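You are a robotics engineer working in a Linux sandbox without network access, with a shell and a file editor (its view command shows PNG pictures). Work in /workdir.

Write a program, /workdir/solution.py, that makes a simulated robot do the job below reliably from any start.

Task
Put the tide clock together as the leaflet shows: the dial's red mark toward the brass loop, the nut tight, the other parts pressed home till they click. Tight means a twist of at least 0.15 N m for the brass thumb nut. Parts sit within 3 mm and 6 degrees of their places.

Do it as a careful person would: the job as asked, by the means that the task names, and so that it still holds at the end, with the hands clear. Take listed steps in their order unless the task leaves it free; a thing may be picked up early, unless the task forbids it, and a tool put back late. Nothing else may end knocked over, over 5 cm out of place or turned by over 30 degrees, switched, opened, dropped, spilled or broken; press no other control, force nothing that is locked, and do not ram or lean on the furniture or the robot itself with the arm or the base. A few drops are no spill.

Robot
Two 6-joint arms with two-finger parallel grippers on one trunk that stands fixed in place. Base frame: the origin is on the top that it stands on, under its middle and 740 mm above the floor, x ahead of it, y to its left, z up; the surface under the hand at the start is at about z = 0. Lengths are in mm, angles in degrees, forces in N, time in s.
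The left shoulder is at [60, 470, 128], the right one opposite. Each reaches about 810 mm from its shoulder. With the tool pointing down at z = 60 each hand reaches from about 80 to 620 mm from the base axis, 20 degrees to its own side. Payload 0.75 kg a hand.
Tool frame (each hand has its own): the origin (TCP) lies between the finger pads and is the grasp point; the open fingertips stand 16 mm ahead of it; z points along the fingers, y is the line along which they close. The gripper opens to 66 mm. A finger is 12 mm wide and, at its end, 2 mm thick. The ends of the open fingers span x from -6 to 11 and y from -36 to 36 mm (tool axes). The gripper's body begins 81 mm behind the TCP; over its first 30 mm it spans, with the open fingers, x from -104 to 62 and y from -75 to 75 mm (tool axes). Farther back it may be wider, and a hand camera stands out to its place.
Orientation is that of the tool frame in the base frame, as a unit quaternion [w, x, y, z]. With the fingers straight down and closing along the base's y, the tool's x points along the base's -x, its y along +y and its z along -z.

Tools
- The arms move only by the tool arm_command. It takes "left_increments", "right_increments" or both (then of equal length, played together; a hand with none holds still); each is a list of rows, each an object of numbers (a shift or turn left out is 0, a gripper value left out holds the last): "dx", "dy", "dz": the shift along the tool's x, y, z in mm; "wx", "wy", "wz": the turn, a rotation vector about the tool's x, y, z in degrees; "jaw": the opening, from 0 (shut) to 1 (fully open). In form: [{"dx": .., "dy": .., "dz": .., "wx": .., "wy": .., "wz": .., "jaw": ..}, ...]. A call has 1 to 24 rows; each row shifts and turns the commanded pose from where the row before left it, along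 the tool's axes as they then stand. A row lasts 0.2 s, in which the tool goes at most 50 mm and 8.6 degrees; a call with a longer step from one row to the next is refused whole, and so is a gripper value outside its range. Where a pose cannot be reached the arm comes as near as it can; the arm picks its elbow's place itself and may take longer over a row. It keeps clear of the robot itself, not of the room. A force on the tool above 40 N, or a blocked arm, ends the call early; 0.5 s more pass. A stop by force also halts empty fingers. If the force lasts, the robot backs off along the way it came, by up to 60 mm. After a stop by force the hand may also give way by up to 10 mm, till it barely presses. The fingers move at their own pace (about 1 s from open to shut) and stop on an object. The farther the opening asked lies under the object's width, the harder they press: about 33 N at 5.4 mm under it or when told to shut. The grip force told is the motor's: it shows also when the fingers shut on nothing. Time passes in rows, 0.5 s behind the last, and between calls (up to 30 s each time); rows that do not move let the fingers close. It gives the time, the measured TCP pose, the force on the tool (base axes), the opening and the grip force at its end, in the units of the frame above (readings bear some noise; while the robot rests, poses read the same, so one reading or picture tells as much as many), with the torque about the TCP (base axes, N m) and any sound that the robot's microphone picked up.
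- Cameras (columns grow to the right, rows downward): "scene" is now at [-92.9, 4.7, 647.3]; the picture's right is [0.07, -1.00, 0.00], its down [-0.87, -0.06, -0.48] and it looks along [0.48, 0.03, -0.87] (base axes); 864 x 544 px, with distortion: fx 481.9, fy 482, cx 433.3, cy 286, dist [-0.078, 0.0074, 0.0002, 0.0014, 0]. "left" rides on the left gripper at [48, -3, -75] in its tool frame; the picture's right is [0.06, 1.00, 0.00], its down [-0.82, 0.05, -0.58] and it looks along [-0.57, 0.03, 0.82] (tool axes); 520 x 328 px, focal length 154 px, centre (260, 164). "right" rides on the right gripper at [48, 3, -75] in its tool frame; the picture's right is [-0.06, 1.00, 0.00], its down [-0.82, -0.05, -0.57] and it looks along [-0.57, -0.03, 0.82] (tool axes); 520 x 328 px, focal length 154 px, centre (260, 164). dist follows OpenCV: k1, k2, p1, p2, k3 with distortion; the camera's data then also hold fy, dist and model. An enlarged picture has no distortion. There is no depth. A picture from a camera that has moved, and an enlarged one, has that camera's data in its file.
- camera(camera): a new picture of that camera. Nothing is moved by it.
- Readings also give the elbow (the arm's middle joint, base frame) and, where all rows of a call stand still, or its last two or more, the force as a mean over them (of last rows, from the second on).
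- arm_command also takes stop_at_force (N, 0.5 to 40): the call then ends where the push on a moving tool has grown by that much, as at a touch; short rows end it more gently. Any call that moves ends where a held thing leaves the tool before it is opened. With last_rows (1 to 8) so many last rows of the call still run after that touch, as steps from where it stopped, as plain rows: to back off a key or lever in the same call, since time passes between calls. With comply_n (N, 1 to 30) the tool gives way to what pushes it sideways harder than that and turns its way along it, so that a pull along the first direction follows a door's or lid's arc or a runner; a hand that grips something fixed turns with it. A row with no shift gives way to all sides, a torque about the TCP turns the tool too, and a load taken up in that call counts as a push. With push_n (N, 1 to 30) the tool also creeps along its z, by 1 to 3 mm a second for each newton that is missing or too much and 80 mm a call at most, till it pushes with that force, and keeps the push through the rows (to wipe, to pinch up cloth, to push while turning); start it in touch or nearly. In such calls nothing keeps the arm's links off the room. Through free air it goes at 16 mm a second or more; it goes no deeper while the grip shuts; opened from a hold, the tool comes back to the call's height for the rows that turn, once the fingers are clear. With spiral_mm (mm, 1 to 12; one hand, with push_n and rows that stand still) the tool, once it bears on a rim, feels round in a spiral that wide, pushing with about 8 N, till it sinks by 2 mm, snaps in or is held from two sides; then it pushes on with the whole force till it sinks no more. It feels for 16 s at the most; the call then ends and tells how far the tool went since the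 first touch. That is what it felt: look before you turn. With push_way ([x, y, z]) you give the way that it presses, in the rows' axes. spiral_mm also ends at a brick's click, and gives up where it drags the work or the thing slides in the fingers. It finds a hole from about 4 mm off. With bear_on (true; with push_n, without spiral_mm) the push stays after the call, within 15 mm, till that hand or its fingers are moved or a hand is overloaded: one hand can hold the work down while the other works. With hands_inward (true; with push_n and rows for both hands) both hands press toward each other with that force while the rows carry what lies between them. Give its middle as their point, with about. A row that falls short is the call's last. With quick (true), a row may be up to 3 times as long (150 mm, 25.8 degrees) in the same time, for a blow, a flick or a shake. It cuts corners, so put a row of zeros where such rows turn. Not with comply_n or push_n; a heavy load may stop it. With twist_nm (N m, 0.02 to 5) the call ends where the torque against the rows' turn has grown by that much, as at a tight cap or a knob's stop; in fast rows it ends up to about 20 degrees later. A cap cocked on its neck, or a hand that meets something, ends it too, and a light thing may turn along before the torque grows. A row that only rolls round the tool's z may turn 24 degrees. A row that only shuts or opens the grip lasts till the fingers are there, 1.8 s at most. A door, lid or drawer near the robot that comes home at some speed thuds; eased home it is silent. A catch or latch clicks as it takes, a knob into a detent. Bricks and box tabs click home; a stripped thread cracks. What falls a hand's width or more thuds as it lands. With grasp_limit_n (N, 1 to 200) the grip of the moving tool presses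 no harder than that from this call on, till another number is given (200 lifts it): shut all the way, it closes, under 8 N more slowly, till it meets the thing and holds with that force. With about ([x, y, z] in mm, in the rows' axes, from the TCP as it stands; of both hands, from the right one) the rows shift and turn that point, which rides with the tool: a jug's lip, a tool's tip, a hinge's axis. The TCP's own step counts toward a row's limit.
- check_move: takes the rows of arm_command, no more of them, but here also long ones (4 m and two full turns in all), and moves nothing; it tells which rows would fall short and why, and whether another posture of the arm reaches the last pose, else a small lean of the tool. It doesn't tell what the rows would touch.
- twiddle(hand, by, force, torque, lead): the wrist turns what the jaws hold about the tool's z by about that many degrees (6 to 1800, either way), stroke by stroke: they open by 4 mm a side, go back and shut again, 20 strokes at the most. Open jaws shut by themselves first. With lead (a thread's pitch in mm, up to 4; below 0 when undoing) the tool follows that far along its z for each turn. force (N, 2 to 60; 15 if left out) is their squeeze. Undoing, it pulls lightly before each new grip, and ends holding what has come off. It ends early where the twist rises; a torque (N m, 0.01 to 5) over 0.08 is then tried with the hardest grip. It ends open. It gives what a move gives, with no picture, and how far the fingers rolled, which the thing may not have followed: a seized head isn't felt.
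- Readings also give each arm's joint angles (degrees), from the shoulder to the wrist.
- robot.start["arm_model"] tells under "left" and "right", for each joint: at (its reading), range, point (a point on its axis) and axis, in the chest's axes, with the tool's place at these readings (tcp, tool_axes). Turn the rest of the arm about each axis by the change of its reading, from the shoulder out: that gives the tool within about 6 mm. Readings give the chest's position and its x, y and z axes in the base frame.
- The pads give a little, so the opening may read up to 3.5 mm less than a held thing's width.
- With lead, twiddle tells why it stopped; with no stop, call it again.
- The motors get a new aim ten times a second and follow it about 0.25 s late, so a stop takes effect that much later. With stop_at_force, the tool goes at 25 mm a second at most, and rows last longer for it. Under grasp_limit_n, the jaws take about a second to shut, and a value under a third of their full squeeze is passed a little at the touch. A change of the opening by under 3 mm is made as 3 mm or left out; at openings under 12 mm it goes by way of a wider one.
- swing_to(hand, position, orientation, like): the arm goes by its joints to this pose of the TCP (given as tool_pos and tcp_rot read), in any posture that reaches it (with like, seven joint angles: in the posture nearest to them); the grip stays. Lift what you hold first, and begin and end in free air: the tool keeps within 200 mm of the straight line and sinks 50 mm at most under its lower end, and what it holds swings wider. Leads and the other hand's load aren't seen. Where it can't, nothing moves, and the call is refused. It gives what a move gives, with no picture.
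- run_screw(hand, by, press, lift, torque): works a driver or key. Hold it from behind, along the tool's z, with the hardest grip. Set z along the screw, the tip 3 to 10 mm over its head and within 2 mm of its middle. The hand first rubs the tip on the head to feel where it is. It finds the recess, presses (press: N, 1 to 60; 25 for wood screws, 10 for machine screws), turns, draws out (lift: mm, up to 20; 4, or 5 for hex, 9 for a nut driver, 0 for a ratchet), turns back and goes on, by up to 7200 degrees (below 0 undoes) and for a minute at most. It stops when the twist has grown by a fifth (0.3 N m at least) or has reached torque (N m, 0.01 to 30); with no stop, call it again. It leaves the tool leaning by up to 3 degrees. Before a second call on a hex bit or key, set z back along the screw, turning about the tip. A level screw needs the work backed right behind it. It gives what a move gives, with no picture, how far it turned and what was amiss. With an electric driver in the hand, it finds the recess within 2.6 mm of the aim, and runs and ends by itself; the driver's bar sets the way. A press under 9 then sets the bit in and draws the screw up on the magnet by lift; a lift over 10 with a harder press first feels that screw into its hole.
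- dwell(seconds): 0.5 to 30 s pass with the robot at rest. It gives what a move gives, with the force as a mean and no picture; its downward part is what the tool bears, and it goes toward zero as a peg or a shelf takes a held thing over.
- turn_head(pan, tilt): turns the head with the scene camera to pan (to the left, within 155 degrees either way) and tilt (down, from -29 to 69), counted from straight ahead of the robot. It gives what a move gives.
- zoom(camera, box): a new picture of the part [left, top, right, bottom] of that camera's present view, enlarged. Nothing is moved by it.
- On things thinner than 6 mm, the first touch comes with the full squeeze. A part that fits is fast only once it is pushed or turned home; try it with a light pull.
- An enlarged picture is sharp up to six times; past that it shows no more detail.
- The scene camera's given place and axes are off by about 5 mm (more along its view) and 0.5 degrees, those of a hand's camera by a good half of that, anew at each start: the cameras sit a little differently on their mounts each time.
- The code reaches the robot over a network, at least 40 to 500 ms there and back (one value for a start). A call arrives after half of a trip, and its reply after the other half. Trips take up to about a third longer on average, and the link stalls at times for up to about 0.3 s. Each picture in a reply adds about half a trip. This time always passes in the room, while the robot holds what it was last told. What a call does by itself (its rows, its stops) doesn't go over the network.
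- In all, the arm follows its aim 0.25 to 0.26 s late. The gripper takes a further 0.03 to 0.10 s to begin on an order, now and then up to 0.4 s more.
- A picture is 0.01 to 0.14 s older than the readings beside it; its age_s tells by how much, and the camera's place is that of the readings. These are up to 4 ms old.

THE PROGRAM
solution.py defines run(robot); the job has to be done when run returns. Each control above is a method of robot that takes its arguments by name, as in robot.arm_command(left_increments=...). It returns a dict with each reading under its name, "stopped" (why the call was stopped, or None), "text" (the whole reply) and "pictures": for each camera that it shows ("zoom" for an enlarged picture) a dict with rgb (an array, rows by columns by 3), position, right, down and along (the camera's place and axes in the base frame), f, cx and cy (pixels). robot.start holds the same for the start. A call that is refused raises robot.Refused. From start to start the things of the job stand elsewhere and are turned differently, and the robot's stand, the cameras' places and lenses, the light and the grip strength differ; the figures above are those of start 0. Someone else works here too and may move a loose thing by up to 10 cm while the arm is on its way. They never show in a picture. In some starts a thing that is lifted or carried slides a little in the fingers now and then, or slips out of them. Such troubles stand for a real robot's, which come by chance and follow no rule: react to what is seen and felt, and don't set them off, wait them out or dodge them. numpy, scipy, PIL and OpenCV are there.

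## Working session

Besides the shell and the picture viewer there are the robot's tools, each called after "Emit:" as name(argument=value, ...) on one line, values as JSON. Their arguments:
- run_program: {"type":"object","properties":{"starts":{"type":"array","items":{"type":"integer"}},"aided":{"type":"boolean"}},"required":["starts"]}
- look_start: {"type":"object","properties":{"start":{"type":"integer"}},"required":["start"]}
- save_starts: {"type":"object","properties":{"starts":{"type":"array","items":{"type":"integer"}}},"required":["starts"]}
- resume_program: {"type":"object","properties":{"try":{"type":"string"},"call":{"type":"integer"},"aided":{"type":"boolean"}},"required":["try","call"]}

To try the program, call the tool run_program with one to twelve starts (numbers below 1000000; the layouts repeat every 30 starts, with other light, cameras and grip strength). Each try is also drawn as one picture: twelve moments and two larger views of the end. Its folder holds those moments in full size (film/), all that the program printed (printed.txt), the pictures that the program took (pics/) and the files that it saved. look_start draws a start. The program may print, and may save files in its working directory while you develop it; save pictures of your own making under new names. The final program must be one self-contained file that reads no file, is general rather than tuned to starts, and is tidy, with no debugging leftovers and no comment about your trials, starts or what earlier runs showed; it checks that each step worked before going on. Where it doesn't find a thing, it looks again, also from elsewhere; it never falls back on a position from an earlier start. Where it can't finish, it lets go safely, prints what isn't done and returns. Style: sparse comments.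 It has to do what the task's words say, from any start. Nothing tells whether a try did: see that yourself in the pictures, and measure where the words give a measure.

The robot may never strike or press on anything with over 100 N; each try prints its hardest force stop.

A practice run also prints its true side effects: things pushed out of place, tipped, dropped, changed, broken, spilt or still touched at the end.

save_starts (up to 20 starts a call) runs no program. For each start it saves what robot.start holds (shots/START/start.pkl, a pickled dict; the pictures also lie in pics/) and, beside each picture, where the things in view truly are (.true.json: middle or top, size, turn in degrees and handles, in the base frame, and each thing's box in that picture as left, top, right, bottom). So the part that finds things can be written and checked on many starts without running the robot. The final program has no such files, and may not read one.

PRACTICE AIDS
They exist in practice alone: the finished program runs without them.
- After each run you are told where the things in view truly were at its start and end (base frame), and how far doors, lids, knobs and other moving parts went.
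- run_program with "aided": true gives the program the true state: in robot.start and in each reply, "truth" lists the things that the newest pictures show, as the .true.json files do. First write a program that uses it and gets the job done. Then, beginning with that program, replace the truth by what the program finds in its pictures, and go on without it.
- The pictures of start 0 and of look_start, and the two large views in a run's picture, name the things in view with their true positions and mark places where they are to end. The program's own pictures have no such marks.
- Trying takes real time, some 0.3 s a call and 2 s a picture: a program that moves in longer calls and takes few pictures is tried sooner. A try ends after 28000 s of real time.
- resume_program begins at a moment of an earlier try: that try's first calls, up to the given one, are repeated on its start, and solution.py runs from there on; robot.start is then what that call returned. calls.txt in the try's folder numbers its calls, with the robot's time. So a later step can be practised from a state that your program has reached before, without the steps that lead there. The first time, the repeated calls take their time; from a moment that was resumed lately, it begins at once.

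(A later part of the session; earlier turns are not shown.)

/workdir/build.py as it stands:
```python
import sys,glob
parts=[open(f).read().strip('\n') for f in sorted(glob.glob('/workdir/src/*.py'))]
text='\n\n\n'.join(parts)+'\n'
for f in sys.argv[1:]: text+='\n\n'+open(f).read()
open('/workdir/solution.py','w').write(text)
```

```bash
cd /workdir && cp -r src old/src_v13 && grep -E "^(cell|movement|dial|nut|hand|rim):|sweep |draw_case" runs/058_*/log.txt | cut -c15-110 | uniq -c; for d in runs/058_*; do echo $d $(grep -c "heard: snap" $d/log.txt) $(grep "  roll " $d/log.txt | tail -2 | awk '{print $7}') $(grep -o "heard: [a-z ]*" $d/log.txt | grep -v snap | sort | uniq -c); done; python3 build.py; awk 'length>120' solution.py | wc -l; wc -l solution.py; grep -n "#" solution.py | cut -c1-140; grep -n "open(\|pickle\|truth\|import" solution.py
```

```text
      1 330/log.txt:cell: INJECTED drop at [283.  32.  79.]
      1 330/log.txt:hand: INJECTED drop at [199.   4.  70.]
      1 333/log.txt:dial: INJECTED drop at [275. 178.  70.]
      1 335/log.txt:cell: the cell isn't where it was
      1 335/log.txt:cell: INJECTED drop at [ 182. -157.   77.]
      1 335/log.txt:cell: stopped in row 4 (right hand): the held thing left the tool; the commanded pos
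      1 335/log.txt:movement: INJECTED drop at [320.  34.  40.]
      1 335/log.txt:rim: INJECTED drop at [336. 126.  81.]
      1 337/log.txt:dial: INJECTED drop at [268. 214.  69.]
      1 338/log.txt:dial: INJECTED drop at [352.  98.  68.]
      1 338/log.txt:nut: stopped in row 8 (left hand): the held thing left the tool; the commanded pose 
      1 341/log.txt:movement: the movement isn't where it was
      1 341/log.txt:movement: INJECTED drop at [393.  21.  71.]
      1 341/log.txt:nut: stopped in row 6 (left hand): the held thing left the tool; the commanded pose 
      1 342/log.txt:cell: INJECTED drop at [330.  -2.  78.]
      1 342/log.txt:  ## sweep cell call 82 t 61
      1 342/log.txt:movement: INJECTED drop at [202. 112.  72.]
      1 342/log.txt:nut: INJECTED drop at [276. 272.  79.]
      1 342/log.txt:rim: INJECTED drop at [421. -71.  86.]
      1 343/log.txt:cell: the case isn't where it was
      1 343/log.txt:movement: INJECTED drop at [343.  25.  71.]
      1 344/log.txt:cell: the cell isn't where it was
      1 344/log.txt:  ## sweep cell call 125 t 42
      1 344/log.txt:cell: INJECTED drop at [406.  44.  77.]
      1 344/log.txt:dial: INJECTED drop at [404. 186.  71.]
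      1 344/log.txt:nut: INJECTED drop at [249. 260.  71.]
      1 344/log.txt:rim: INJECTED drop at [400. -76.  88.]
      1 345/log.txt:cell: INJECTED drop at [381.  93.  38.]
      1 345/log.txt:nut: INJECTED drop at [153. 117.  73.]
      1 345/log.txt:nut: the fingers don't get round the nut
      1 347/log.txt:cell: INJECTED drop at [181. -95.  84.]
      1 347/log.txt:hand: the hand isn't where it was
      1 348/log.txt:nut: the nut isn't where it was
runs/058_start330 4 0.224 0.285
runs/058_start333 4 0.240 0.300
runs/058_start335 4 0.208 0.300
runs/058_start337 4 0.269 0.368
runs/058_start338 4 0.289 0.330
runs/058_start341 4 0.272 0.335
runs/058_start342 4 0.280 0.340
runs/058_start343 4 0.238 0.282
runs/058_start344 4 0.270 0.400
runs/058_start345 4 0.235 0.316
runs/058_start347 4 -0.028 0.371
runs/058_start348 4 0.238 0.307
0
1939 solution.py
83:# ---------------------------------------------------------------- edge models
85:# What the inner side of an edge looks like beside its outer side.
186:# ---------------------------------------------------------------- the kit's outlines
187:# Each frame lies under the part's axis, the cell's on it. The loop, the red mark and the
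188:# hand's tip lie toward +y, the cell's gold end toward +x.
313:# ---------------------------------------------------------------- pictures
546:# ---------------------------------------------------------------- what is where
629:# ---------------------------------------------------------------- arms
709:        # Errors of the joints' zeros, of the shoulder's pose, and what strays with the posture.
958:# ---------------------------------------------------------------- the parts
1117:# ---------------------------------------------------------------- looking
1249:            # A slip has to be borne out the more, the poorer the fit is, and most so if it is sideways.
1257:        # Held over its brackets, the movement is black on black.
1383:# ---------------------------------------------------------------- planning
1517:# ---------------------------------------------------------------- handling
1634:            # The dial is loose until the nut holds it, so it is checked again.
1735:# ---------------------------------------------------------------- the job
2:from collections import namedtuple
3:from itertools import product
5:import cv2
6:import numpy as np
7:from scipy.optimize import linprog
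8:from scipy.spatial.transform import Rotation
```

```bash
cd /workdir && cat src/b_shape.py src/d_view.py src/e_belief.py; sed -n 1,59p src/g_eye.py
```

```text
# ---------------------------------------------------------------- edge models

# What the inner side of an edge looks like beside its outer side.
DARK, LIGHT, RED, BLUE, GOLD, WARM, ANY = range(7)


class Shape:
    """Edge samples and upright solids of a part, in the part's own frame."""

    def __init__(self):
        self.rows, self.rods, self.blocks, self.tubes = [], [], [], []
        self.table = None

    def add(self, P, along, out, n1, n2, kind, drawn):
        P = np.atleast_2d(P)
        cols = [np.broadcast_to(v, P.shape) for v in (P, along, out, n1, n2)]
        self.rows.append(np.hstack(cols + [np.tile([kind, drawn], (len(P), 1))]))
        self.table = None

    def line(self, a, b, out, kind, n, faces=None):
        a, b = np.array(a, float), np.array(b, float)
        s = (np.arange(n)[:, None] + 1.0) / (n + 1)
        self.add(a + s * (b - a), unit(b - a), out, *(faces or (Z, Z)), kind, faces is None)

    def polygon(self, corners, z, kind, n):
        """A flat outline, counter-clockwise."""
        for a, b in zip(corners, corners[1:] + corners[:1]):
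            self.line((*a, z), (*b, z), unit(np.array([b[1] - a[1], a[0] - b[0], 0.0])), kind, n)

    def circle(self, r, centre, kind, n, side=1, face=1, drawn=False, axis=Z):
        """A cylinder's rim: side -1 for a bore, face -1 for its lower end."""
        a = (np.arange(n)[:, None] + 0.5) * 2 * np.pi / n
        u = np.roll(axis, 1)
        radial = np.cos(a) * u + np.sin(a) * np.cross(axis, u)
        out = side * radial + (0 if drawn else face * axis)
        self.add(centre + r * radial, np.cross(axis, radial), out, face * axis, side * radial, kind, drawn)

    def rod(self, r, a, b, kind, n):
        self.rods.append((r, np.array(a, float), np.array(b, float), kind, n))

    def block(self, lo, hi, kind=None, n=(3, 3, 1)):
        lo, hi = np.minimum(lo, hi), np.maximum(lo, hi)
        self.blocks.append((lo, hi))
        if kind is None:
            return
        for i in range(3):
            j, k = (i + 1) % 3, (i + 2) % 3
            for sj in (-1, 1):
                for sk in (-1, 1):
                    a = lo.astype(float)
                    a[j], a[k] = (hi if sj > 0 else lo)[j], (hi if sk > 0 else lo)[k]
                    b = a.copy()
                    b[i] = hi[i]
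                    faces = sj * np.eye(3)[j], sk * np.eye(3)[k]
                    self.line(a, b, faces[0] + faces[1], kind, n[i], faces)

    def tube(self, r_in, r_out, z0, z1):
        self.tubes.append((r_in, r_out, z0, z1))

    def top(self, P):
        """The height of the solids over each point, or -inf."""
        xy, r = P[:, :2], np.hypot(P[:, 0], P[:, 1])
        return np.max([np.where(((xy > lo[:2]) & (xy < hi[:2])).all(1), hi[2], -np.inf) for lo, hi in self.blocks]
                      + [np.where((r >= r_in) & (r < r_out), z1, -np.inf) for r_in, r_out, _, z1 in self.tubes], axis=0)

    def hides(self, P, eye, margin=0.0):
        ray, grow = unit(eye - P), np.array([margin, margin, 0])
        ray[ray == 0] = 1e-9
        hidden = np.zeros(len(P), bool)

        def crossing(lo, hi):
            a, b = (lo - grow - P) / ray, (hi + grow - P) / ray
            return np.minimum(a, b).max(1).clip(0.6), np.maximum(a, b).min(1)

        for lo, hi in self.blocks:
            hidden |= np.less(*crossing(lo, hi))
        for r_in, r_out, z0, z1 in self.tubes:
            near, far = crossing((-r_out, -r_out, z0), (r_out, r_out, z1))
            along = np.linspace(near, far, 3 + int((z1 - z0) / 1.5))[..., None]
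            r = np.linalg.norm(P[:, :2] + along * ray[:, :2], axis=-1)
            hidden |= (near < far) & ((r > r_in - margin - (r_in == 0)) & (r < r_out + margin)).any(0)
        return hidden

    def samples(self, eye):
        """Points, tangents, outward directions, kinds, and which of them show from eye."""
        if self.table is None:
            self.table = np.vstack(self.rows)
        rows = [self.table]
        for r, a, b, kind, n in self.rods:
            axis = unit(b - a)
            to_eye = eye - a - axis * ((eye - a) @ axis)
            c = min(r / np.linalg.norm(to_eye), 1.0)
            for side in (-1, 1):
                out = c * unit(to_eye) + side * np.sqrt(1 - c * c) * np.cross(axis, unit(to_eye))
                P = a + (np.arange(n)[:, None] + 1.0) / (n + 1) * (b - a) + r * out
                rows.append(np.hstack([P, np.tile(np.r_[axis, out, to_eye, to_eye, kind, 1], (n, 1))]))
        t = np.vstack(rows)
        P, sight = t[:, :3], eye - t[:, :3]
        f1, f2 = (t[:, 9:12] * sight).sum(1) > 0, (t[:, 12:15] * sight).sum(1) > 0
        shows = np.where(t[:, 16] > 0, f1, f1 != f2) & ~self.hides(P, eye, -0.25)
        return P, t[:, 3:6], t[:, 6:9], t[:, 15].astype(int), shows


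# ---------------------------------------------------------------- pictures

CHANNELS = np.array([[-1.1, -0.3, 0.5], [1 / 3, 1 / 3, 1 / 3], [1, -0.5, -0.5],
                     [-1, 0, 1], [0.3, 0.7, -1], [1, 0, -1]], np.float32)


def camera_pose(pic):
    R = np.array([pic["right"], pic["down"], pic["along"]], float).T
    return frame(pic["position"], Rotation.from_matrix(R).as_matrix())


class View:
    """A picture, with the best known pose of its camera and what stands in the way."""

    def __init__(self, pic, T=None):
        self.rgb = np.asarray(pic["rgb"], np.float32)
        self.h, self.w = self.rgb.shape[:2]
        self.f = np.array([pic["f"], pic.get("fy", pic["f"])])
        self.centre = np.array([pic["cx"], pic["cy"]]) - 0.5
        self.dist = pic.get("dist")
        self.T = camera_pose(pic) if T is None else T
        self.mask = np.zeros((self.h, self.w), np.uint8)
        self.smooth = cv2.GaussianBlur(self.rgb, (0, 0), 0.7)

    def project(self, P):
        C = apply(inv(self.T), P)
        xy = C[..., :2] / np.maximum(C[..., 2:], 1e-3)
        if self.dist is not None:
            k1, k2, p1, p2 = self.dist[:4]
            x, y = np.clip(xy[..., 0], -2, 2), np.clip(xy[..., 1], -2, 2)
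            r2 = x * x + y * y
            g = 1 + k1 * r2 + k2 * r2 * r2
            xy = np.stack([x * g + 2 * p1 * x * y + p2 * (r2 + 2 * x * x),
                           y * g + 2 * p2 * x * y + p1 * (r2 + 2 * y * y)], -1)
        return xy * self.f + self.centre

    def scale(self, p):
        """Pixels per mm at p."""
        return self.f[0] / max(apply(inv(self.T), p)[2], 20.0)

    def free(self, uv, border=3):
        u, v = np.round(uv).astype(int).T
        inside = (u >= border) & (u < self.w - border) & (v >= border) & (v < self.h - border)
        return inside & (self.mask[v.clip(0, self.h - 1), u.clip(0, self.w - 1)] == 0)

    def blank(self, P):
        """Leaves out the convex hull of the points P."""
        uv = self.project(P).clip(-20000, 20000)
        cv2.fillConvexPoly(self.mask, cv2.convexHull(np.round(uv).astype(np.int32)), 1)

    def outline(self, shape, T, others=()):
        """The visible samples of a shape at T: base points, pixels, outward normals, kinds."""
        eye = self.T[:3, 3]
        P, along, out, kind, shows = shape.samples(apply(inv(T), eye))
        P, along, out = apply(T, P), along @ T[:3, :3].T, out @ T[:3, :3].T
        for other, To in others:
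            shows &= ~other.hides(apply(inv(To), P), apply(inv(To), eye), 1.0)
        uv = self.project(P)
        normal = unit(self.project(P + 0.1 * along) - uv)[:, ::-1] * [1, -1]
        normal *= np.where(((self.project(P + 0.1 * out) - uv) * normal).sum(1) < 0, -1, 1)[:, None]
        keep = shows & self.free(uv)
        return P[keep], uv[keep], normal[keep], kind[keep]

    def edges(self, uv, normal, kind, radius):
        """For each sample, the distance along its normal to the best edge, and that edge's worth."""
        s = np.arange(-np.ceil(radius) - 3, np.ceil(radius) + 3.1, 0.5)
        line = uv[:, None] + s[None, :, None] * normal[:, None]
        tangent = (normal[:, ::-1] * [1, -1])[:, None]
        rgb = sum(cv2.remap(self.smooth, (line + k * tangent).astype(np.float32), None,
                            cv2.INTER_LINEAR, borderMode=cv2.BORDER_REPLICATE) for k in (-1.5, 0, 1.5)) / 3
        lg = np.log(rgb + 14)
        step = lg[:, :-6] - lg[:, 6:]
        signed = np.einsum("nsc,nc->ns", step, CHANNELS[np.minimum(kind, WARM)])
        strength = np.where((kind == ANY)[:, None], 0.7 * np.linalg.norm(step, axis=2), signed)
        slope = np.linalg.norm(rgb[:, 2:-4] - rgb[:, 4:-2], axis=2)
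        s = s[3:-3]
        mid = slope[:, 1:-1]
        peak = (mid >= slope[:, :-2]) & (mid > slope[:, 2:])
        worth = np.tanh(np.maximum(strength[:, 1:-1] - 0.04, 0) / 0.3) * peak
        i = np.argmax(worth * np.exp(-0.7 * (s[1:-1] / radius) ** 2), axis=1)
        n = np.arange(len(uv))
        a, b, c = slope[n, i], slope[n, i + 1], slope[n, i + 2]
        fine = np.clip(0.5 * (a - c) / np.minimum(a - 2 * b + c, -1e-6), -0.5, 0.5)
        return s[i + 1] + 0.5 * fine, worth[n, i]

    def jacobian(self, P, normal, origin):
        """Pixels along the normals for a nudge of the points P about origin."""
        uv = self.project(P)
        g = np.stack([((self.project(P + 0.05 * e) - uv) * normal).sum(1) / 0.05 for e in np.eye(3)], 1)
        return np.hstack([g, np.cross(P - origin, g)])


class Fit:
    """What pictures say about a pose: rows @ (nudge of T) = values, each with unit noise."""

    def __init__(self, T, rows=np.zeros((0, 6)), values=(), kinds=(), misses=()):
        self.T, self.rows, self.values, self.kinds = T, rows, np.array(values), np.array(kinds)
        self.met = np.abs(misses) < 3
        self.support = self.met.mean() if len(misses) else 0.0
        self.merit = np.sum(1 / (1 + np.square(misses) / 4) - 0.3)

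    def share(self, kind, unseen=0.0):
        """The support among the edges of one kind, or unseen if too few of them show."""
        met = self.met[self.kinds == kind]
        return met.mean() if len(met) > 5 else unseen


def search(view, shape, starts, reach, others=()):
    """Slides the outline of each start over the picture to where it matches; gives the poses, the best first."""
    px = view.scale(starts[0][:3, 3])
    k = min(1.0, 0.9 / px, 45 / (reach * px))
    small = cv2.resize(view.rgb, None, fx=k, fy=k, interpolation=cv2.INTER_AREA)
    lg = np.log(cv2.GaussianBlur(small, (0, 0), 0.9) + 14)
    n = int(np.ceil(reach * px * k))
    gx, gy = (np.pad(cv2.Sobel(lg, cv2.CV_32F, *d) * 0.4, ((n, n + 1), (n, n + 1), (0, 0))) for d in ((1, 0), (0, 1)))
    matches = [(-np.inf, starts[len(starts) // 2])]
    for T in starts:
        _, uv, normal, kind = view.outline(shape, T, others)
        if len(uv) < 8:
            continue
        pick = np.unique(np.linspace(0, len(uv) - 1, 160).astype(int))
        total = np.zeros((2 * n + 1, 2 * n + 1), np.float32)
        for (u, v), (nu, nv), kd in zip(np.round((uv[pick] + 0.5) * k - 0.5).astype(int),
                                        normal[pick].astype(np.float32), kind[pick]):
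            box = np.s_[v:v + 2 * n + 1, u:u + 2 * n + 1]
            g = -nu * gx[box] - nv * gy[box]
            total += np.tanh((0.5 * np.sqrt((g * g).sum(2)) if kd == ANY else g @ CHANNELS[kd]) / 0.3)
        v, u = np.unravel_index(np.argmax(total), total.shape)
        middle = T[:3, 3].copy()
        aim = view.project(middle) + (np.array([u, v]) - n) / k
        for _ in range(3):
            here = view.project(middle)
            J = np.stack([view.project(middle + e) - here for e in (X, Y)], 1)
            middle[:2] += np.linalg.lstsq(J, aim - here, rcond=None)[0]
        matches.append(((total[v, u] / len(pick) - 0.15) * len(uv), frame(middle, T[:3, :3])))
    return [T for _, T in sorted(matches, key=lambda match: -match[0])]


def fit(view, shape, T, prior, cov, others=(), radii=(3, 2, 1.4, 1, 0.6)):
    """Draws a shape onto the edges in the view, starting at T; cov says how well prior is known.

    The first unknown is how far blur has swollen the outline, the other six are the nudge.
    """
    stiff = np.eye(7)
    stiff[1:, 1:] = np.linalg.inv(cov + np.diag(spread(0.01, 0.01, 0.01, 0.01) ** 2))
    for radius in radii:
        P, uv, normal, kind = view.outline(shape, T, others)
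        if len(P) < 8:
            return Fit(T)
        px = view.scale(T[:3, 3])
        r, noise = max(radius * px, 2.0), np.hypot(0.35, 0.07 * px)
        d, worth = view.edges(uv, normal, kind, r)
        J, d = np.c_[np.ones(len(P)), view.jacobian(P, normal, T[:3, 3]) / noise], d / noise
        step = np.zeros(7)
        for width in (0.6, 0.45, 0.3, 0.3):
            w = min(0.5, 40 / len(d)) * worth / (1 + ((d - J @ step) / max(width * r / noise, 1.5)) ** 2) ** 2
            step = np.linalg.solve(J.T @ (w[:, None] * J) + stiff, J.T @ (w * d) + stiff @ np.r_[0, offset(prior, T)])
        T = nudged(T, step[1:])
    left = d - J @ step
    Q, R = np.linalg.qr(np.vstack([np.sqrt(w)[:, None] * J, stiff[0]]))
    values = Q.T @ np.r_[np.sqrt(w) * left, -step[0]]
    return Fit(T, R[1:, 1:], values[1:], kind, np.where(worth > 0.15, left, np.inf))


# ---------------------------------------------------------------- what is where

def about(p, origin):
    """Turns a nudge about p into the same nudge about origin."""
    M = np.eye(6)
    M[:3, 3:] = np.cross(np.eye(3), origin - p).T
    return M


class Belief:
    """One Kalman filter for the arms' errors, the cameras' places and the parts' poses."""

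    def __init__(self):
        self.P, self.members = np.zeros((0, 0)), []

    def enrol(self, member, n):
        self.members.append(member)
        self.P = np.pad(self.P, (0, n))
        return slice(len(self.P) - n, len(self.P))

    def loosen(self, slot, sigma, keep=1.0):
        self.P[slot] *= keep
        self.P[:, slot] *= keep
        self.P[slot, slot] += np.diag(np.square(sigma))

    def between(self, body, camera):
        origin = body.T[:3, 3]
        return body.jacobian(origin) - camera.jacobian(origin)

    def doubt(self, body, camera):
        H = self.between(body, camera)
        return H @ self.P @ H.T

    def weigh(self, body, camera, found):
        A = found.rows
        H, y = A @ self.between(body, camera), found.values + A @ offset(found.T, body.T)
        S = H @ self.P @ H.T + np.eye(len(A)) + (A * spread(0.1, 0.2, 0.08, 0.08) ** 2) @ A.T
        return H, y, np.linalg.inv(S)

    def surprise(self, body, camera, found):
        _, y, W = self.weigh(body, camera, found)
        return y @ W @ y

    def learn(self, body, camera, found):
        H, y, W = self.weigh(body, camera, found)
        gain = self.P @ H.T @ W
        self.P -= gain @ H @ self.P
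        self.P = (self.P + self.P.T) / 2
        change = gain @ y
        for member in self.members:
            member.correct(change[member.slot])


class Body:
    """A part or a camera. It rides on its parent, if it has one."""

    def __init__(self, belief, T, sigma, parent=None):
        self.belief, self.slot = belief, belief.enrol(self, 6)
        self.put(T, sigma, parent)

    def put(self, local, sigma, parent=None):
        self.local, self.parent = local, parent
        self.belief.loosen(self.slot, sigma, keep=0.0)

    def correct(self, d):
        self.local = nudged(self.local, d)

    def shake(self, sigma, pivot=None):
        """Allows that it has moved on its parent, turning about pivot or about its own origin."""
        M = np.eye(6) if pivot is None else about(pivot, self.local[:3, 3])
        self.belief.P[self.slot, self.slot] += (M * np.square(sigma)) @ M.T

    @property
    def T(self):
        return self.parent.T @ self.local if self.parent else self.local

    def jacobian(self, origin):
        J = self.parent.jacobian(origin) if self.parent else np.zeros((6, len(self.belief.P)))
        R = self.parent.T[:3, :3] if self.parent else np.eye(3)
        J[:, self.slot] = about(self.T[:3, 3], origin) @ np.kron(np.eye(2), R)
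        return J


class Head:
    """The scene camera's place as it is told."""

    def __init__(self, belief, T):
        self.belief, self.T = belief, T

    def jacobian(self, origin):
        return np.zeros((6, len(self.belief.P)))


class Eye(Body):
    """A camera, on the head or on an arm."""

    def __init__(self, link, belief, name, arm=None):
        self.link, self.name, self.arm = link, name, arm
        self.whole = View(link.start["pictures"][name])
        if arm:
            super().__init__(belief, inv(arm.told) @ self.whole.T, spread(2.5, 3.5, 0.3, 0.3), arm)
        else:
            super().__init__(belief, frame(), spread(5, 6, 0.6, 0.6), Head(belief, self.whole.T))

    def picture(self):
        pic = self.link("camera", camera=self.name)["pictures"][self.name]
        if not self.arm:
            self.parent.T = camera_pose(pic)
        return View(pic, self.T)

    def zoom(self, P, margin):
        """An enlarged picture of the points P, or None if they are out of sight."""
        self.whole.T = self.T
        P = P[apply(inv(self.T), P)[:, 2] > 25]
        if not len(P):
            return None
        uv, size = self.whole.project(P), np.array([self.whole.w, self.whole.h])
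        pad = margin * self.whole.scale(P.mean(0))
        lo, hi = np.maximum(uv.min(0) - pad, 0), np.minimum(uv.max(0) + pad, size)
        if (hi - lo).min() < 4:
            return None
        half = size / 2 * np.clip(((hi - lo) / size).max(), 1 / 6, 1)
        middle = np.clip((lo + hi) / 2, half, size - half)
        box = [float(v) for v in (*(middle - half), *(middle + half))]
        pic = self.link("zoom", camera=self.name, box=box)["pictures"]["zoom"]
        return View(pic, self.T)

    def find_fingers(self):
        """Learns from the open fingers where the camera truly sits on the hand."""
        arm, shape = self.arm, finger_shape(self.arm.opening)
        view = self.zoom(apply(arm.T, [(0, -36, 16), (0, 36, 16), (14, 0, -15), (-12, 0, -15)]), 10)
        found = fit(view, shape, arm.T, arm.T, self.belief.doubt(arm, self), radii=(6, 4, 3, 2, 1.4, 1, 0.6))
        if found.support > 0.6:
            self.belief.learn(arm, self, found)


# ---------------------------------------------------------------- the parts

TIP, PINCH = np.array([3.0, 0, 15.8]), np.array([0, 0, 10.0])
```

```bash
cd /workdir && grep -v "probe BAD\|  step " runs/058_start344/log.txt | sed -n '/===== cell 1/,/===== cell 4/p' | cut -c1-170 | head -60; grep "  roll " runs/058_start347/log.txt | tail -8
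```

```text
===== cell 1
CHECKPOINT cell1 call 20
  ## locate case call 21 t 6
    look 15 scene case sup 0.94 mark 0.94 n 390 chi 0 [0.1 0.0 0.0 | -0.0 -0.0 -0.0] at [392.3  23.2   0. ] -90.3 tilt 0  
  ## locate cell call 22 t 6
    look 16 scene cell sup 0.93 mark 0.85 n 82 chi 2 [0.0 -0.0 -0.0 | -0.0 0.0 -0.0] at [313.3 167.2   7. ] 3.0 tilt 0  
  ## bring cell call 23 t 6
    plan cell [313. 167.] -> [443.  23.] cost 0.3 left lean 0 18 twists [-53, 31] span 562
  ## pick left cell  call 23 t 6
  ## gauge left call 23 t 6
    look 17 left case sup 0.96 mark 0.97 n 362 chi 2 [-4.7 -15.1 2.8 | -1.9 -0.3 -3.3] at [387.6   8.1   2.8] -93.6 tilt 2  
    look 18 left case sup 0.94 mark 1.00 n 342 chi 3 [1.1 -0.7 0.0 | -0.1 -0.2 0.1] at [393.1  22.    0. ] -90.3 tilt 0  
    look 19 left case sup 0.96 mark 0.97 n 311 chi 2 [0.9 0.3 -0.0 | 0.1 -0.3 0.1] at [392.9  23.   -0. ] -90.3 tilt 0  
    look 20 left cell sup 0.90 mark 1.00 n 81 chi 1 [-0.5 -0.4 -0.3 | -0.0 -0.0 -0.1] at [312.7 166.4   6.7] 2.8 tilt 0  
    look 21 left cell sup 0.00 mark 0.00 n 81 chi 0 [0.0 0.0 0.0 | 0.0 0.0 0.0] at [312.7 166.7   7. ] 2.9 tilt 0  BAD
    look 22 left cell sup 0.00 mark 0.00 n 81 chi 0 [0.0 0.0 0.0 | 0.0 0.0 0.0] at [312.7 166.7   7. ] 2.9 tilt 0  BAD
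cell: the cell isn't where it was
===== cell 2
CHECKPOINT cell2 call 36
  ## locate cell call 40 t 42
  ## survey scene  cell call 41 t 42
    look 23 scene cell sup 0.96 mark 0.92 n 82 chi 1 [-1.1 0.1 -0.0 | -0.0 0.0 2.2] at [365.1 125.2   7. ] 2.2 tilt 0 probe 
    look 24 scene cell sup 0.98 mark 0.96 n 82 chi 1 [0.0 -0.0 -0.0 | -0.0 0.0 -0.0] at [365.2 125.1   7. ] 2.2 tilt 0  
  ## locate case call 43 t 42
    look 25 scene case sup 0.95 mark 0.94 n 390 chi 0 [-0.0 0.0 0.0 | -0.0 -0.0 0.0] at [391.7  22.8   0. ] -90.3 tilt 0  
  ## locate cell call 44 t 42
    look 26 scene cell sup 0.96 mark 0.92 n 82 chi 1 [0.1 0.0 -0.0 | -0.0 0.0 0.0] at [365.3 125.1   7. ] 2.2 tilt 0  
  ## bring cell call 45 t 42
    plan cell [365. 125.] -> [442.  22.] cost 30.9 left lean 18 21 twists [111, -130] span 525
    plan cell [365. 125.] -> [142.   0.] cost 29.6 left lean 18 18 twists [111, 1] span 556
    >> 67 check_move left hand would fall short: row 4 (row 4: the arm would meet the robot's body; short by 30.0 mm and 0.0 degrees; no clear posture reaches the last po
    >> 68 check_move left hand would fall short: row 4 (row 4: the arm would meet the robot's body; short by 18.0 mm and 0.0 degrees; no clear posture reaches the last po
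    >> 69 check_move left hand would fall short: row 4 (row 4: the arm would meet the robot's body; short by 13.0 mm and 0.0 degrees; no clear posture reaches the last po
    >> 70 check_move left hand would fall short: row 4 (row 4: the arm would meet the robot's body; short by 45.0 mm and 0.0 degrees; no clear posture reaches the last po
    >> 71 check_move left hand would fall short: row 4 (row 4: the arm would meet the robot's body; short by 27.0 mm and 0.0 degrees; no clear posture reaches the last po
    >> 72 check_move left hand would fall short: row 4 (row 4: the arm would meet the robot's body; short by 14.0 mm and 0.0 degrees; no clear posture reaches the last po
    plan cell [365. 125.] -> [165.  45.] cost 29.6 left lean 18 18 twists [111, 4] span 517
    plan cell [365. 125.] -> [142. -50.] cost 30.0 left lean 18 18 twists [111, -69] span 548
    plan cell [365. 125.] -> [212.  62.] cost 29.6 left lean 18 18 twists [111, 9] span 514
    >> 103 check_move left hand would fall short: row 4 (row 4: the arm would meet the robot's body; short by 60.0 mm and 1.0 degrees; no clear posture reaches the last p
    >> 104 check_move left hand would fall short: row 4 (row 4: the arm would meet the robot's body; short by 42.0 mm and 0.0 degrees; no clear posture reaches the last p
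    >> 105 check_move left hand would fall short: row 4 (row 4: the arm would meet the robot's body; short by 27.0 mm and 0.0 degrees; no clear posture reaches the last p
    >> 106 check_move left hand would fall short: row 4 (row 4: the arm would meet the robot's body; short by 50.0 mm and 0.0 degrees; no clear posture reaches the last p
    >> 107 check_move left hand would fall short: row 4 (row 4: the arm would meet the robot's body; short by 33.0 mm and 0.0 degrees; no clear posture reaches the last p
    >> 108 check_move left hand would fall short: row 4 (row 4: the arm would meet the robot's body; short by 20.0 mm and 0.0 degrees; no clear posture reaches the last p
    plan cell [365. 125.] -> [142.  90.] cost 29.6 left lean 18 18 twists [111, 3] span 469
    plan cell [365. 125.] -> [172. -90.] cost 30.4 left lean 18 18 twists [111, -106] span 548
  ## sweep cell call 125 t 42
    sweepplan 5.3 left [404. 130.  21.] [323. 131.  21.]
    sweepplan 6.6 left [404. 136.  19.] [323. 137.  19.]
    look 27 left cell sup 0.79 mark 0.42 n 82 chi 5 [-0.6 0.0 -1.1 | 0.1 0.0 -0.0] at [364.6 125.1   5.9] 2.2 tilt 0  
===== cell 3
CHECKPOINT cell3 call 138
  ## locate cell call 142 t 81
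  ## survey scene  cell call 143 t 81
    look 29 scene cell sup 0.98 mark 0.96 n 82 chi 0 [-1.2 -0.4 -0.6 | -0.2 0.8 2.4] at [296.3 118.6   6.4] 13.5 tilt 1 probe 
    look 30 scene cell sup 1.00 mark 1.00 n 82 chi 0 [0.0 0.0 0.0 | -0.0 0.0 0.0] at [296.3 118.6   6.4] 13.5 tilt 1  
  ## locate case call 146 t 81
    look 31 scene case sup 0.94 mark 0.97 n 390 chi 0 [0.0 0.0 0.0 | -0.0 -0.0 0.0] at [391.6  22.6   0.1] -90.3 tilt 0  
  ## bring cell call 147 t 81
      roll 376 10 twist 142 tq 0.104 F [-0.6  1.8  5.8] z 52.7 w 26.6
      roll 377 10 twist 152 tq 0.159 F [ 1.2 -1.6 10. ] z 52.6 w 26.6
      roll 378 4 twist 155 tq 0.219 F [ 1.2 -2.8 11. ] z 52.6 w 26.6
      roll 381 -326 twist -170 tq -0.030 F [ 1.5 -3.   0.7] z 55.5 w 38.9
      roll 382 4 twist -167 tq 0.029 F [ 2.1 -3.3 -0.3] z 55.2 w 38.9
      roll 383 4 twist -163 tq 0.040 F [ 2.8 -4.1  0.3] z 54.3 w 38.9
      roll 404 0 twist -158 tq -0.028 F [-0.4  0.8  9.6] z 53.7 w 25.9
      roll 405 10 twist -149 tq 0.371 F [-1.4  1.6  9.6] z 53.5 w 25.9
```

```bash
cd /workdir && python3 build.py && md5sum solution.py && cp solution.py old/final_v13.py && tail -12 solution.py
```

```text
0f04ef9864dfd82e349ebd493a4fa436  solution.py
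        undone = [part.name for part in self.parts[1:] if not (part.fast and self.placed(part))]
        print("Not done: " + ", ".join(undone) if undone else "The clock is together.")


def run(robot):
    job = Job(robot)
    try:
        job.prepare()
        job.assemble()
    except (Trouble, Failure) as trouble:
        print(trouble)
    job.leave()
```

Emit:
run_program(starts=[20,21,22,23,24,25,26,27,28,29])

```text
start 20: the program ran to its end; ended at 721 s after 572 calls; force stops 0; side effects: none; picture: runs/059_start20/film.png
truly, at the start (base frame, mm): tide clock case middle [335.0, 20.0, 21.0], turned -90.0 degrees; tide dial middle [345.0, 294.0, 6.0], turned -65.0 degrees; clock cell middle [352.0, 156.0, 7.0], turned -116.0 degrees; clock movement middle [176.0, 153.0, 23.0], turned 74.0 degrees; brass thumb nut middle [187.0, 252.0, 4.0], turned 2.0 degrees; red clock hand middle [137.0, 70.0, 6.0], turned -72.0 degrees; blue clock rim middle [361.0, -205.0, 9.0], turned -89.0 degrees; cell cradle middle [205.0, -115.0, 7.0], turned -90.0 degrees; leaflet middle [573.0, 44.0, 133.0], turned -87.0 degrees; green hopper middle [405.0, -375.0, 25.0], turned -90.0 degrees; white sleeve middle [310.0, -390.0, 11.0], turned -90.0 degrees; grounds tray middle [210.0, -409.0, 19.0], turned -180.0 degrees
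truly, at the end (base frame, mm): tide clock case middle [335.0, 20.0, 21.0], turned -90.0 degrees; tide dial middle [320.0, 20.0, 35.0], turned -90.0 degrees; clock cell middle [370.0, 20.0, 20.0], turned -90.0 degrees; clock movement middle [320.0, 21.0, 34.0], turned 0.0 degrees; brass thumb nut middle [320.0, 21.0, 45.0], turned 91.0 degrees; red clock hand middle [339.0, 21.0, 57.0], turned -90.0 degrees; blue clock rim middle [320.0, 20.0, 45.0], turned -99.0 degrees; grounds tray middle [210.0, -409.0, 19.0], turned -180.0 degrees; white sleeve middle [310.0, -390.0, 11.0], turned -90.0 degrees; cell cradle middle [205.0, -115.0, 7.0], turned -90.0 degrees; green hopper middle [405.0, -375.0, 25.0], turned -90.0 degrees; cone burr middle [320.0, -470.0, 13.0], turned -90.0 degrees; ring burr middle [410.0, -470.0, 10.0], turned -90.0 degrees; table mill box middle [370.0, -590.0, 95.0], turned -90.0 degrees
nut: stopped in row 4 (left hand): the held thing left the tool; the commanded pose is now the measured one
The clock is together.

start 21: the program ran to its end; ended at 615 s after 532 calls; force stops 0; side effects: none; picture: runs/059_start21/film.png
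truly, at the start (base frame, mm): tide clock case middle [402.0, 113.0, 21.0], turned -92.0 degrees; tide dial middle [411.0, 358.0, 6.0], turned 171.0 degrees; clock cell middle [153.0, -59.0, 7.0], turned -20.0 degrees; clock movement middle [201.0, 242.0, 23.0], turned 85.0 degrees; brass thumb nut middle [205.0, 108.0, 4.0], turned 3.0 degrees; red clock hand middle [253.0, -122.0, 6.0], turned -76.0 degrees; blue clock rim middle [416.0, -80.0, 9.0], turned -88.0 degrees; cell cradle middle [255.0, -15.0, 7.0], turned -90.0 degrees; white sleeve middle [360.0, -290.0, 11.0], turned -90.0 degrees; green hopper middle [455.0, -275.0, 25.0], turned -90.0 degrees; grounds tray middle [260.0, -309.0, 19.0], turned -180.0 degrees; cone burr middle [370.0, -370.0, 13.0], turned -90.0 degrees; ring burr middle [460.0, -370.0, 10.0], turned -90.0 degrees; leaflet middle [639.0, 120.0, 133.0], turned -90.0 degrees; table mill box middle [420.0, -490.0, 95.0], turned -90.0 degrees
truly, at the end (base frame, mm): tide clock case middle [396.0, 120.0, 21.0], turned -93.0 degrees; tide dial middle [381.0, 121.0, 35.0], turned -94.0 degrees; clock cell middle [431.0, 117.0, 20.0], turned -93.0 degrees; clock movement middle [381.0, 120.0, 35.0], turned -3.0 degrees; brass thumb nut middle [381.0, 120.0, 45.0], turned 130.0 degrees; red clock hand middle [400.0, 118.0, 57.0], turned -97.0 degrees; blue clock rim middle [381.0, 120.0, 45.0], turned -99.0 degrees; grounds tray middle [260.0, -309.0, 19.0], turned -180.0 degrees; white sleeve middle [360.0, -290.0, 11.0], turned -90.0 degrees; cone burr middle [370.0, -370.0, 13.0], turned -90.0 degrees; green hopper middle [455.0, -275.0, 25.0], turned -90.0 degrees; table mill box middle [420.0, -490.0, 95.0], turned -90.0 degrees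; ring burr middle [460.0, -370.0, 10.0], turned -90.0 degrees; cell cradle middle [255.0, -15.0, 7.0], turned -90.0 degrees
rim: stopped in row 5 (left hand): the held thing left the tool; the commanded pose is now the measured one
The clock is together.

start 22: the program ran to its end; ended at 622 s after 523 calls; force stops 0; side effects: none; picture: runs/059_start22/film.png
truly, at the start (base frame, mm): tide clock case middle [404.0, 14.0, 21.0], turned -96.0 degrees; tide dial middle [441.0, 232.0, 6.0], turned -84.0 degrees; clock cell middle [121.0, -158.0, 7.0], turned -78.0 degrees; clock movement middle [212.0, 164.0, 23.0], turned 111.0 degrees; brass thumb nut middle [242.0, 87.0, 4.0], turned 150.0 degrees; red clock hand middle [231.0, 18.0, 6.0], turned 59.0 degrees; blue clock rim middle [436.0, -191.0, 9.0], turned -88.0 degrees; cell cradle middle [255.0, -115.0, 7.0], turned -90.0 degrees; green hopper middle [455.0, -375.0, 25.0], turned -90.0 degrees; white sleeve middle [360.0, -390.0, 11.0], turned -90.0 degrees; grounds tray middle [260.0, -409.0, 19.0], turned -180.0 degrees; leaflet middle [639.0, 20.0, 133.0], turned -90.0 degrees; cone burr middle [370.0, -470.0, 13.0], turned -90.0 degrees; ring burr middle [460.0, -470.0, 10.0], turned -90.0 degrees; table mill box middle [420.0, -590.0, 95.0], turned -90.0 degrees
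truly, at the end (base frame, mm): tide clock case middle [405.0, 15.0, 21.0], turned -95.0 degrees; tide dial middle [391.0, 17.0, 35.0], turned -95.0 degrees; clock movement middle [390.0, 16.0, 35.0], turned 174.0 degrees; brass thumb nut middle [390.0, 16.0, 45.0], turned -117.0 degrees; red clock hand middle [409.0, 14.0, 57.0], turned -96.0 degrees; blue clock rim middle [390.0, 16.0, 45.0], turned -82.0 degrees; grounds tray middle [260.0, -409.0, 19.0], turned -180.0 degrees; white sleeve middle [360.0, -390.0, 11.0], turned -90.0 degrees; cell cradle middle [255.0, -115.0, 7.0], turned -90.0 degrees; cone burr middle [370.0, -470.0, 13.0], turned -90.0 degrees; green hopper middle [455.0, -375.0, 25.0], turned -90.0 degrees; ring burr middle [460.0, -470.0, 10.0], turned -90.0 degrees; table mill box middle [420.0, -590.0, 95.0], turned -90.0 degrees
The clock is together.

start 23: the program ran to its end; ended at 705 s after 623 calls; force stops 0; side effects: none; picture: runs/059_start23/film.png
truly, at the start (base frame, mm): tide clock case middle [356.0, 28.0, 21.0], turned -94.0 degrees; tide dial middle [410.0, 279.0, 6.0], turned 52.0 degrees; clock cell middle [89.0, 70.0, 7.0], turned -162.0 degrees; clock movement middle [254.0, 225.0, 23.0], turned -55.0 degrees; brass thumb nut middle [221.0, 319.0, 4.0], turned -98.0 degrees; red clock hand middle [210.0, -107.0, 6.0], turned -10.0 degrees; blue clock rim middle [435.0, -184.0, 9.0], turned -89.0 degrees; cell cradle middle [255.0, -115.0, 7.0], turned -90.0 degrees; leaflet middle [639.0, 20.0, 133.0], turned -90.0 degrees; white sleeve middle [360.0, -390.0, 11.0], turned -90.0 degrees; green hopper middle [455.0, -375.0, 25.0], turned -90.0 degrees; grounds tray middle [260.0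, -409.0, 19.0], turned -180.0 degrees
truly, at the end (base frame, mm): tide clock case middle [357.0, 31.0, 21.0], turned -93.0 degrees; tide dial middle [343.0, 32.0, 35.0], turned -93.0 degrees; clock movement middle [342.0, 32.0, 35.0], turned -93.0 degrees; brass thumb nut middle [342.0, 32.0, 45.0], turned -21.0 degrees; red clock hand middle [361.0, 31.0, 57.0], turned -93.0 degrees; blue clock rim middle [342.0, 32.0, 45.0], turned -82.0 degrees; grounds tray middle [260.0, -409.0, 19.0], turned -180.0 degrees; white sleeve middle [360.0, -390.0, 11.0], turned -90.0 degrees; cell cradle middle [255.0, -115.0, 7.0], turned -90.0 degrees; cone burr middle [370.0, -470.0, 13.0], turned -90.0 degrees; green hopper middle [455.0, -375.0, 25.0], turned -90.0 degrees; ring burr middle [460.0, -470.0, 10.0], turned -90.0 degrees; table mill box middle [420.0, -590.0, 95.0], turned -90.0 degrees
movement: stopped in row 6 (left hand): the held thing left the tool; the commanded pose is now the measured one
dial: stopped in row 4 (left hand): the held thing left the tool; the commanded pose is now the measured one
The clock is together.

start 24: the program ran to its end; ended at 800 s after 683 calls; force stops 0; side effects: none; picture: runs/059_start24/film.png
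truly, at the start (base frame, mm): tide clock case middle [408.0, 55.0, 21.0], turned 88.0 degrees; tide dial middle [349.0, 312.0, 6.0], turned -92.0 degrees; clock cell middle [223.0, -226.0, 7.0], turned 71.0 degrees; clock movement middle [242.0, 121.0, 23.0], turned 52.0 degrees; brass thumb nut middle [195.0, 257.0, 4.0], turned 97.0 degrees; red clock hand middle [196.0, -140.0, 6.0], turned 156.0 degrees; blue clock rim middle [409.0, -201.0, 9.0], turned -88.0 degrees; cell cradle middle [255.0, -115.0, 7.0], turned -90.0 degrees; white sleeve middle [360.0, -390.0, 11.0], turned -90.0 degrees; green hopper middle [455.0, -375.0, 25.0], turned -90.0 degrees; leaflet middle [625.0, 43.0, 133.0], turned -89.0 degrees; grounds tray middle [260.0, -409.0, 19.0], turned -180.0 degrees; cone burr middle [370.0, -470.0, 13.0], turned -90.0 degrees; ring burr middle [460.0, -470.0, 10.0], turned -90.0 degrees
truly, at the end (base frame, mm): tide clock case middle [407.0, 58.0, 21.0], turned 88.0 degrees; tide dial middle [422.0, 59.0, 35.0], turned 88.0 degrees; clock movement middle [422.0, 58.0, 35.0], turned 88.0 degrees; brass thumb nut middle [422.0, 58.0, 45.0], turned -162.0 degrees; red clock hand middle [403.0, 58.0, 57.0], turned 88.0 degrees; blue clock rim middle [422.0, 58.0, 45.0], turned -81.0 degrees; grounds tray middle [260.0, -409.0, 19.0], turned -180.0 degrees; white sleeve middle [360.0, -390.0, 11.0], turned -90.0 degrees; cell cradle middle [255.0, -115.0, 7.0], turned -90.0 degrees; cone burr middle [370.0, -470.0, 13.0], turned -90.0 degrees; green hopper middle [455.0, -375.0, 25.0], turned -90.0 degrees; ring burr middle [460.0, -470.0, 10.0], turned -90.0 degrees; table mill box middle [420.0, -590.0, 95.0], turned -90.0 degrees
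cell: the cell isn't where it was
The clock is together.

start 25: the program ran to its end; ended at 664 s after 566 calls; force stops 0; side effects: none; picture: runs/059_start25/film.png
truly, at the start (base frame, mm): tide clock case middle [385.0, 22.0, 21.0], turned -92.0 degrees; tide dial middle [392.0, 253.0, 6.0], turned -19.0 degrees; clock cell middle [167.0, 85.0, 7.0], turned 9.0 degrees; clock movement middle [140.0, 337.0, 23.0], turned -59.0 degrees; brass thumb nut middle [237.0, 143.0, 4.0], turned 60.0 degrees; red clock hand middle [173.0, -104.0, 6.0], turned 65.0 degrees; blue clock rim middle [399.0, -192.0, 9.0], turned -84.0 degrees; cell cradle middle [255.0, -115.0, 7.0], turned -90.0 degrees; leaflet middle [623.0, 30.0, 133.0], turned -87.0 degrees; white sleeve middle [360.0, -390.0, 11.0], turned -90.0 degrees; green hopper middle [455.0, -375.0, 25.0], turned -90.0 degrees; grounds tray middle [260.0, -409.0, 19.0], turned -180.0 degrees; cone burr middle [370.0, -470.0, 13.0], turned -90.0 degrees; ring burr middle [460.0, -470.0, 10.0], turned -90.0 degrees
truly, at the end (base frame, mm): tide clock case middle [384.0, 24.0, 21.0], turned -92.0 degrees; tide dial middle [370.0, 25.0, 35.0], turned -91.0 degrees; brass thumb nut middle [369.0, 25.0, 45.0], turned 157.0 degrees; red clock hand middle [388.0, 24.0, 57.0], turned -92.0 degrees; blue clock rim middle [369.0, 25.0, 45.0], turned -75.0 degrees; grounds tray middle [260.0, -409.0, 19.0], turned -180.0 degrees; white sleeve middle [360.0, -390.0, 11.0], turned -90.0 degrees; cell cradle middle [255.0, -115.0, 7.0], turned -90.0 degrees; cone burr middle [370.0, -470.0, 13.0], turned -90.0 degrees; green hopper middle [455.0, -375.0, 25.0], turned -90.0 degrees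; ring burr middle [460.0, -470.0, 10.0], turned -90.0 degrees; table mill box middle [420.0, -590.0, 95.0], turned -90.0 degrees
The clock is together.

start 26: the program ran to its end; ended at 875 s after 675 calls; force stops 0; side effects: none; picture: runs/059_start26/film.png
truly, at the start (base frame, mm): tide clock case middle [315.0, 95.0, 21.0], turned -83.0 degrees; tide dial middle [399.0, 352.0, 6.0], turned 89.0 degrees; clock cell middle [212.0, -123.0, 7.0], turned 151.0 degrees; clock movement middle [184.0, 286.0, 23.0], turned -42.0 degrees; brass thumb nut middle [145.0, 92.0, 4.0], turned -137.0 degrees; red clock hand middle [160.0, -177.0, 6.0], turned -2.0 degrees; blue clock rim middle [387.0, -142.0, 9.0], turned -86.0 degrees; cell cradle middle [255.0, -65.0, 7.0], turned -90.0 degrees; leaflet middle [612.0, 54.0, 133.0], turned -91.0 degrees; white sleeve middle [360.0, -340.0, 11.0], turned -90.0 degrees; green hopper middle [455.0, -325.0, 25.0], turned -90.0 degrees; grounds tray middle [260.0, -359.0, 19.0], turned -180.0 degrees; cone burr middle [370.0, -420.0, 13.0], turned -90.0 degrees; ring burr middle [460.0, -420.0, 10.0], turned -90.0 degrees
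truly, at the end (base frame, mm): tide clock case middle [315.0, 98.0, 21.0], turned -83.0 degrees; tide dial middle [300.0, 96.0, 35.0], turned -82.0 degrees; brass thumb nut middle [300.0, 96.0, 45.0], turned -60.0 degrees; red clock hand middle [319.0, 98.0, 57.0], turned -82.0 degrees; blue clock rim middle [300.0, 96.0, 45.0], turned -87.0 degrees; grounds tray middle [260.0, -359.0, 19.0], turned -180.0 degrees; white sleeve middle [360.0, -340.0, 11.0], turned -90.0 degrees; cone burr middle [370.0, -420.0, 13.0], turned -90.0 degrees; green hopper middle [455.0, -325.0, 25.0], turned -90.0 degrees; cell cradle middle [255.0, -65.0, 7.0], turned -90.0 degrees; ring burr middle [460.0, -420.0, 10.0], turned -90.0 degrees; table mill box middle [420.0, -540.0, 95.0], turned -90.0 degrees
cell: the cell isn't where it was
movement: stopped in row 10 (left hand): the held thing left the tool; the commanded pose is now the measured one
nut: stopped in row 6 (left hand): the held thing left the tool; the commanded pose is now the measured one
The clock is together.

start 27: the program ran to its end; ended at 746 s after 566 calls; force stops 0; side effects: none; picture: runs/059_start27/film.png
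truly, at the start (base frame, mm): tide clock case middle [419.0, 106.0, 21.0], turned -95.0 degrees; tide dial middle [412.0, 311.0, 6.0], turned -93.0 degrees; clock cell middle [200.0, 116.0, 7.0], turned 13.0 degrees; clock movement middle [271.0, 321.0, 23.0], turned -59.0 degrees; brass thumb nut middle [116.0, 265.0, 4.0], turned 28.0 degrees; red clock hand middle [267.0, 69.0, 6.0], turned -21.0 degrees; blue clock rim middle [382.0, -167.0, 9.0], turned -87.0 degrees; cell cradle middle [255.0, -65.0, 7.0], turned -90.0 degrees; white sleeve middle [360.0, -340.0, 11.0], turned -90.0 degrees; leaflet middle [639.0, 70.0, 133.0], turned -90.0 degrees; green hopper middle [455.0, -325.0, 25.0], turned -90.0 degrees; grounds tray middle [260.0, -359.0, 19.0], turned -180.0 degrees; cone burr middle [370.0, -420.0, 13.0], turned -90.0 degrees
truly, at the end (base frame, mm): tide clock case middle [416.0, 108.0, 21.0], turned -95.0 degrees; tide dial middle [402.0, 109.0, 35.0], turned -94.0 degrees; clock cell middle [452.0, 106.0, 20.0], turned -94.0 degrees; clock movement middle [401.0, 110.0, 35.0], turned -95.0 degrees; brass thumb nut middle [401.0, 110.0, 45.0], turned 139.0 degrees; red clock hand middle [420.0, 108.0, 57.0], turned -95.0 degrees; blue clock rim middle [401.0, 110.0, 45.0], turned -102.0 degrees; grounds tray middle [260.0, -359.0, 19.0], turned -180.0 degrees; white sleeve middle [360.0, -340.0, 11.0], turned -90.0 degrees; cone burr middle [370.0, -420.0, 13.0], turned -90.0 degrees; green hopper middle [455.0, -325.0, 25.0], turned -90.0 degrees; cell cradle middle [255.0, -65.0, 7.0], turned -90.0 degrees; ring burr middle [460.0, -420.0, 10.0], turned -90.0 degrees; table mill box middle [420.0, -540.0, 95.0], turned -90.0 degrees
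nut: stopped in row 7 (left hand): the held thing left the tool; the commanded pose is now the measured one
nut: stopped in row 5 (left hand): the held thing left the tool; the commanded pose is now the measured one
The clock is together.

start 28: the program ran to its end; ended at 643 s after 592 calls; force stops 0; side effects: none; picture: runs/059_start28/film.png
truly, at the start (base frame, mm): tide clock case middle [398.0, 153.0, 21.0], turned 82.0 degrees; tide dial middle [402.0, 370.0, 6.0], turned 2.0 degrees; clock cell middle [301.0, -191.0, 7.0], turned -125.0 degrees; clock movement middle [261.0, 424.0, 23.0], turned 147.0 degrees; brass thumb nut middle [171.0, 223.0, 4.0], turned -79.0 degrees; red clock hand middle [195.0, -102.0, 6.0], turned -79.0 degrees; blue clock rim middle [434.0, -92.0, 9.0], turned -88.0 degrees; cell cradle middle [255.0, -15.0, 7.0], turned -90.0 degrees; leaflet middle [639.0, 120.0, 133.0], turned -90.0 degrees; green hopper middle [455.0, -275.0, 25.0], turned -90.0 degrees; white sleeve middle [360.0, -290.0, 11.0], turned -90.0 degrees; grounds tray middle [260.0, -309.0, 19.0], turned -180.0 degrees; cone burr middle [370.0, -370.0, 13.0], turned -90.0 degrees; ring burr middle [460.0, -370.0, 10.0], turned -90.0 degrees
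truly, at the end (base frame, mm): tide clock case middle [399.0, 154.0, 21.0], turned 81.0 degrees; tide dial middle [414.0, 152.0, 35.0], turned 82.0 degrees; clock cell middle [364.0, 160.0, 21.0], turned 82.0 degrees; clock movement middle [414.0, 152.0, 35.0], turned 171.0 degrees; brass thumb nut middle [414.0, 152.0, 45.0], turned 50.0 degrees; red clock hand middle [395.0, 155.0, 57.0], turned 82.0 degrees; blue clock rim middle [414.0, 152.0, 45.0], turned -88.0 degrees; grounds tray middle [260.0, -309.0, 19.0], turned -180.0 degrees; white sleeve middle [360.0, -290.0, 11.0], turned -90.0 degrees; cone burr middle [370.0, -370.0, 13.0], turned -90.0 degrees; green hopper middle [455.0, -275.0, 25.0], turned -90.0 degrees; table mill box middle [420.0, -490.0, 95.0], turned -90.0 degrees; ring burr middle [460.0, -370.0, 10.0], turned -90.0 degrees; cell cradle middle [255.0, -15.0, 7.0], turned -90.0 degrees
The clock is together.

start 29: the program ran to its end; ended at 704 s after 683 calls; force stops 0; side effects: none; picture: runs/059_start29/film.png
truly, at the start (base frame, mm): tide clock case middle [385.0, 20.0, 21.0], turned -90.0 degrees; tide dial middle [347.0, 323.0, 6.0], turned 140.0 degrees; clock cell middle [350.0, 126.0, 7.0], turned -177.0 degrees; clock movement middle [100.0, 138.0, 23.0], turned 76.0 degrees; brass thumb nut middle [312.0, 156.0, 4.0], turned -173.0 degrees; red clock hand middle [208.0, 76.0, 6.0], turned 44.0 degrees; blue clock rim middle [394.0, -193.0, 9.0], turned -101.0 degrees; cell cradle middle [255.0, -115.0, 7.0], turned -90.0 degrees; leaflet middle [635.0, 33.0, 133.0], turned -90.0 degrees; white sleeve middle [360.0, -390.0, 11.0], turned -90.0 degrees; green hopper middle [455.0,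 -375.0, 25.0], turned -90.0 degrees; grounds tray middle [260.0, -409.0, 19.0], turned -180.0 degrees; cone burr middle [370.0, -470.0, 13.0], turned -90.0 degrees; ring burr middle [460.0, -470.0, 10.0], turned -90.0 degrees
truly, at the end (base frame, mm): tide clock case middle [385.0, 21.0, 21.0], turned -89.0 degrees; tide dial middle [371.0, 20.0, 35.0], turned -89.0 degrees; clock cell middle [421.0, 21.0, 21.0], turned -90.0 degrees; brass thumb nut middle [370.0, 21.0, 45.0], turned -81.0 degrees; red clock hand middle [389.0, 21.0, 57.0], turned -89.0 degrees; blue clock rim middle [370.0, 21.0, 45.0], turned -88.0 degrees; grounds tray middle [260.0, -409.0, 19.0], turned -180.0 degrees; white sleeve middle [360.0, -390.0, 11.0], turned -90.0 degrees; cell cradle middle [255.0, -115.0, 7.0], turned -90.0 degrees; cone burr middle [370.0, -470.0, 13.0], turned -90.0 degrees; green hopper middle [455.0, -375.0, 25.0], turned -90.0 degrees; ring burr middle [460.0, -470.0, 10.0], turned -90.0 degrees; table mill box middle [420.0, -590.0, 95.0], turned -90.0 degrees
The clock is together.
```

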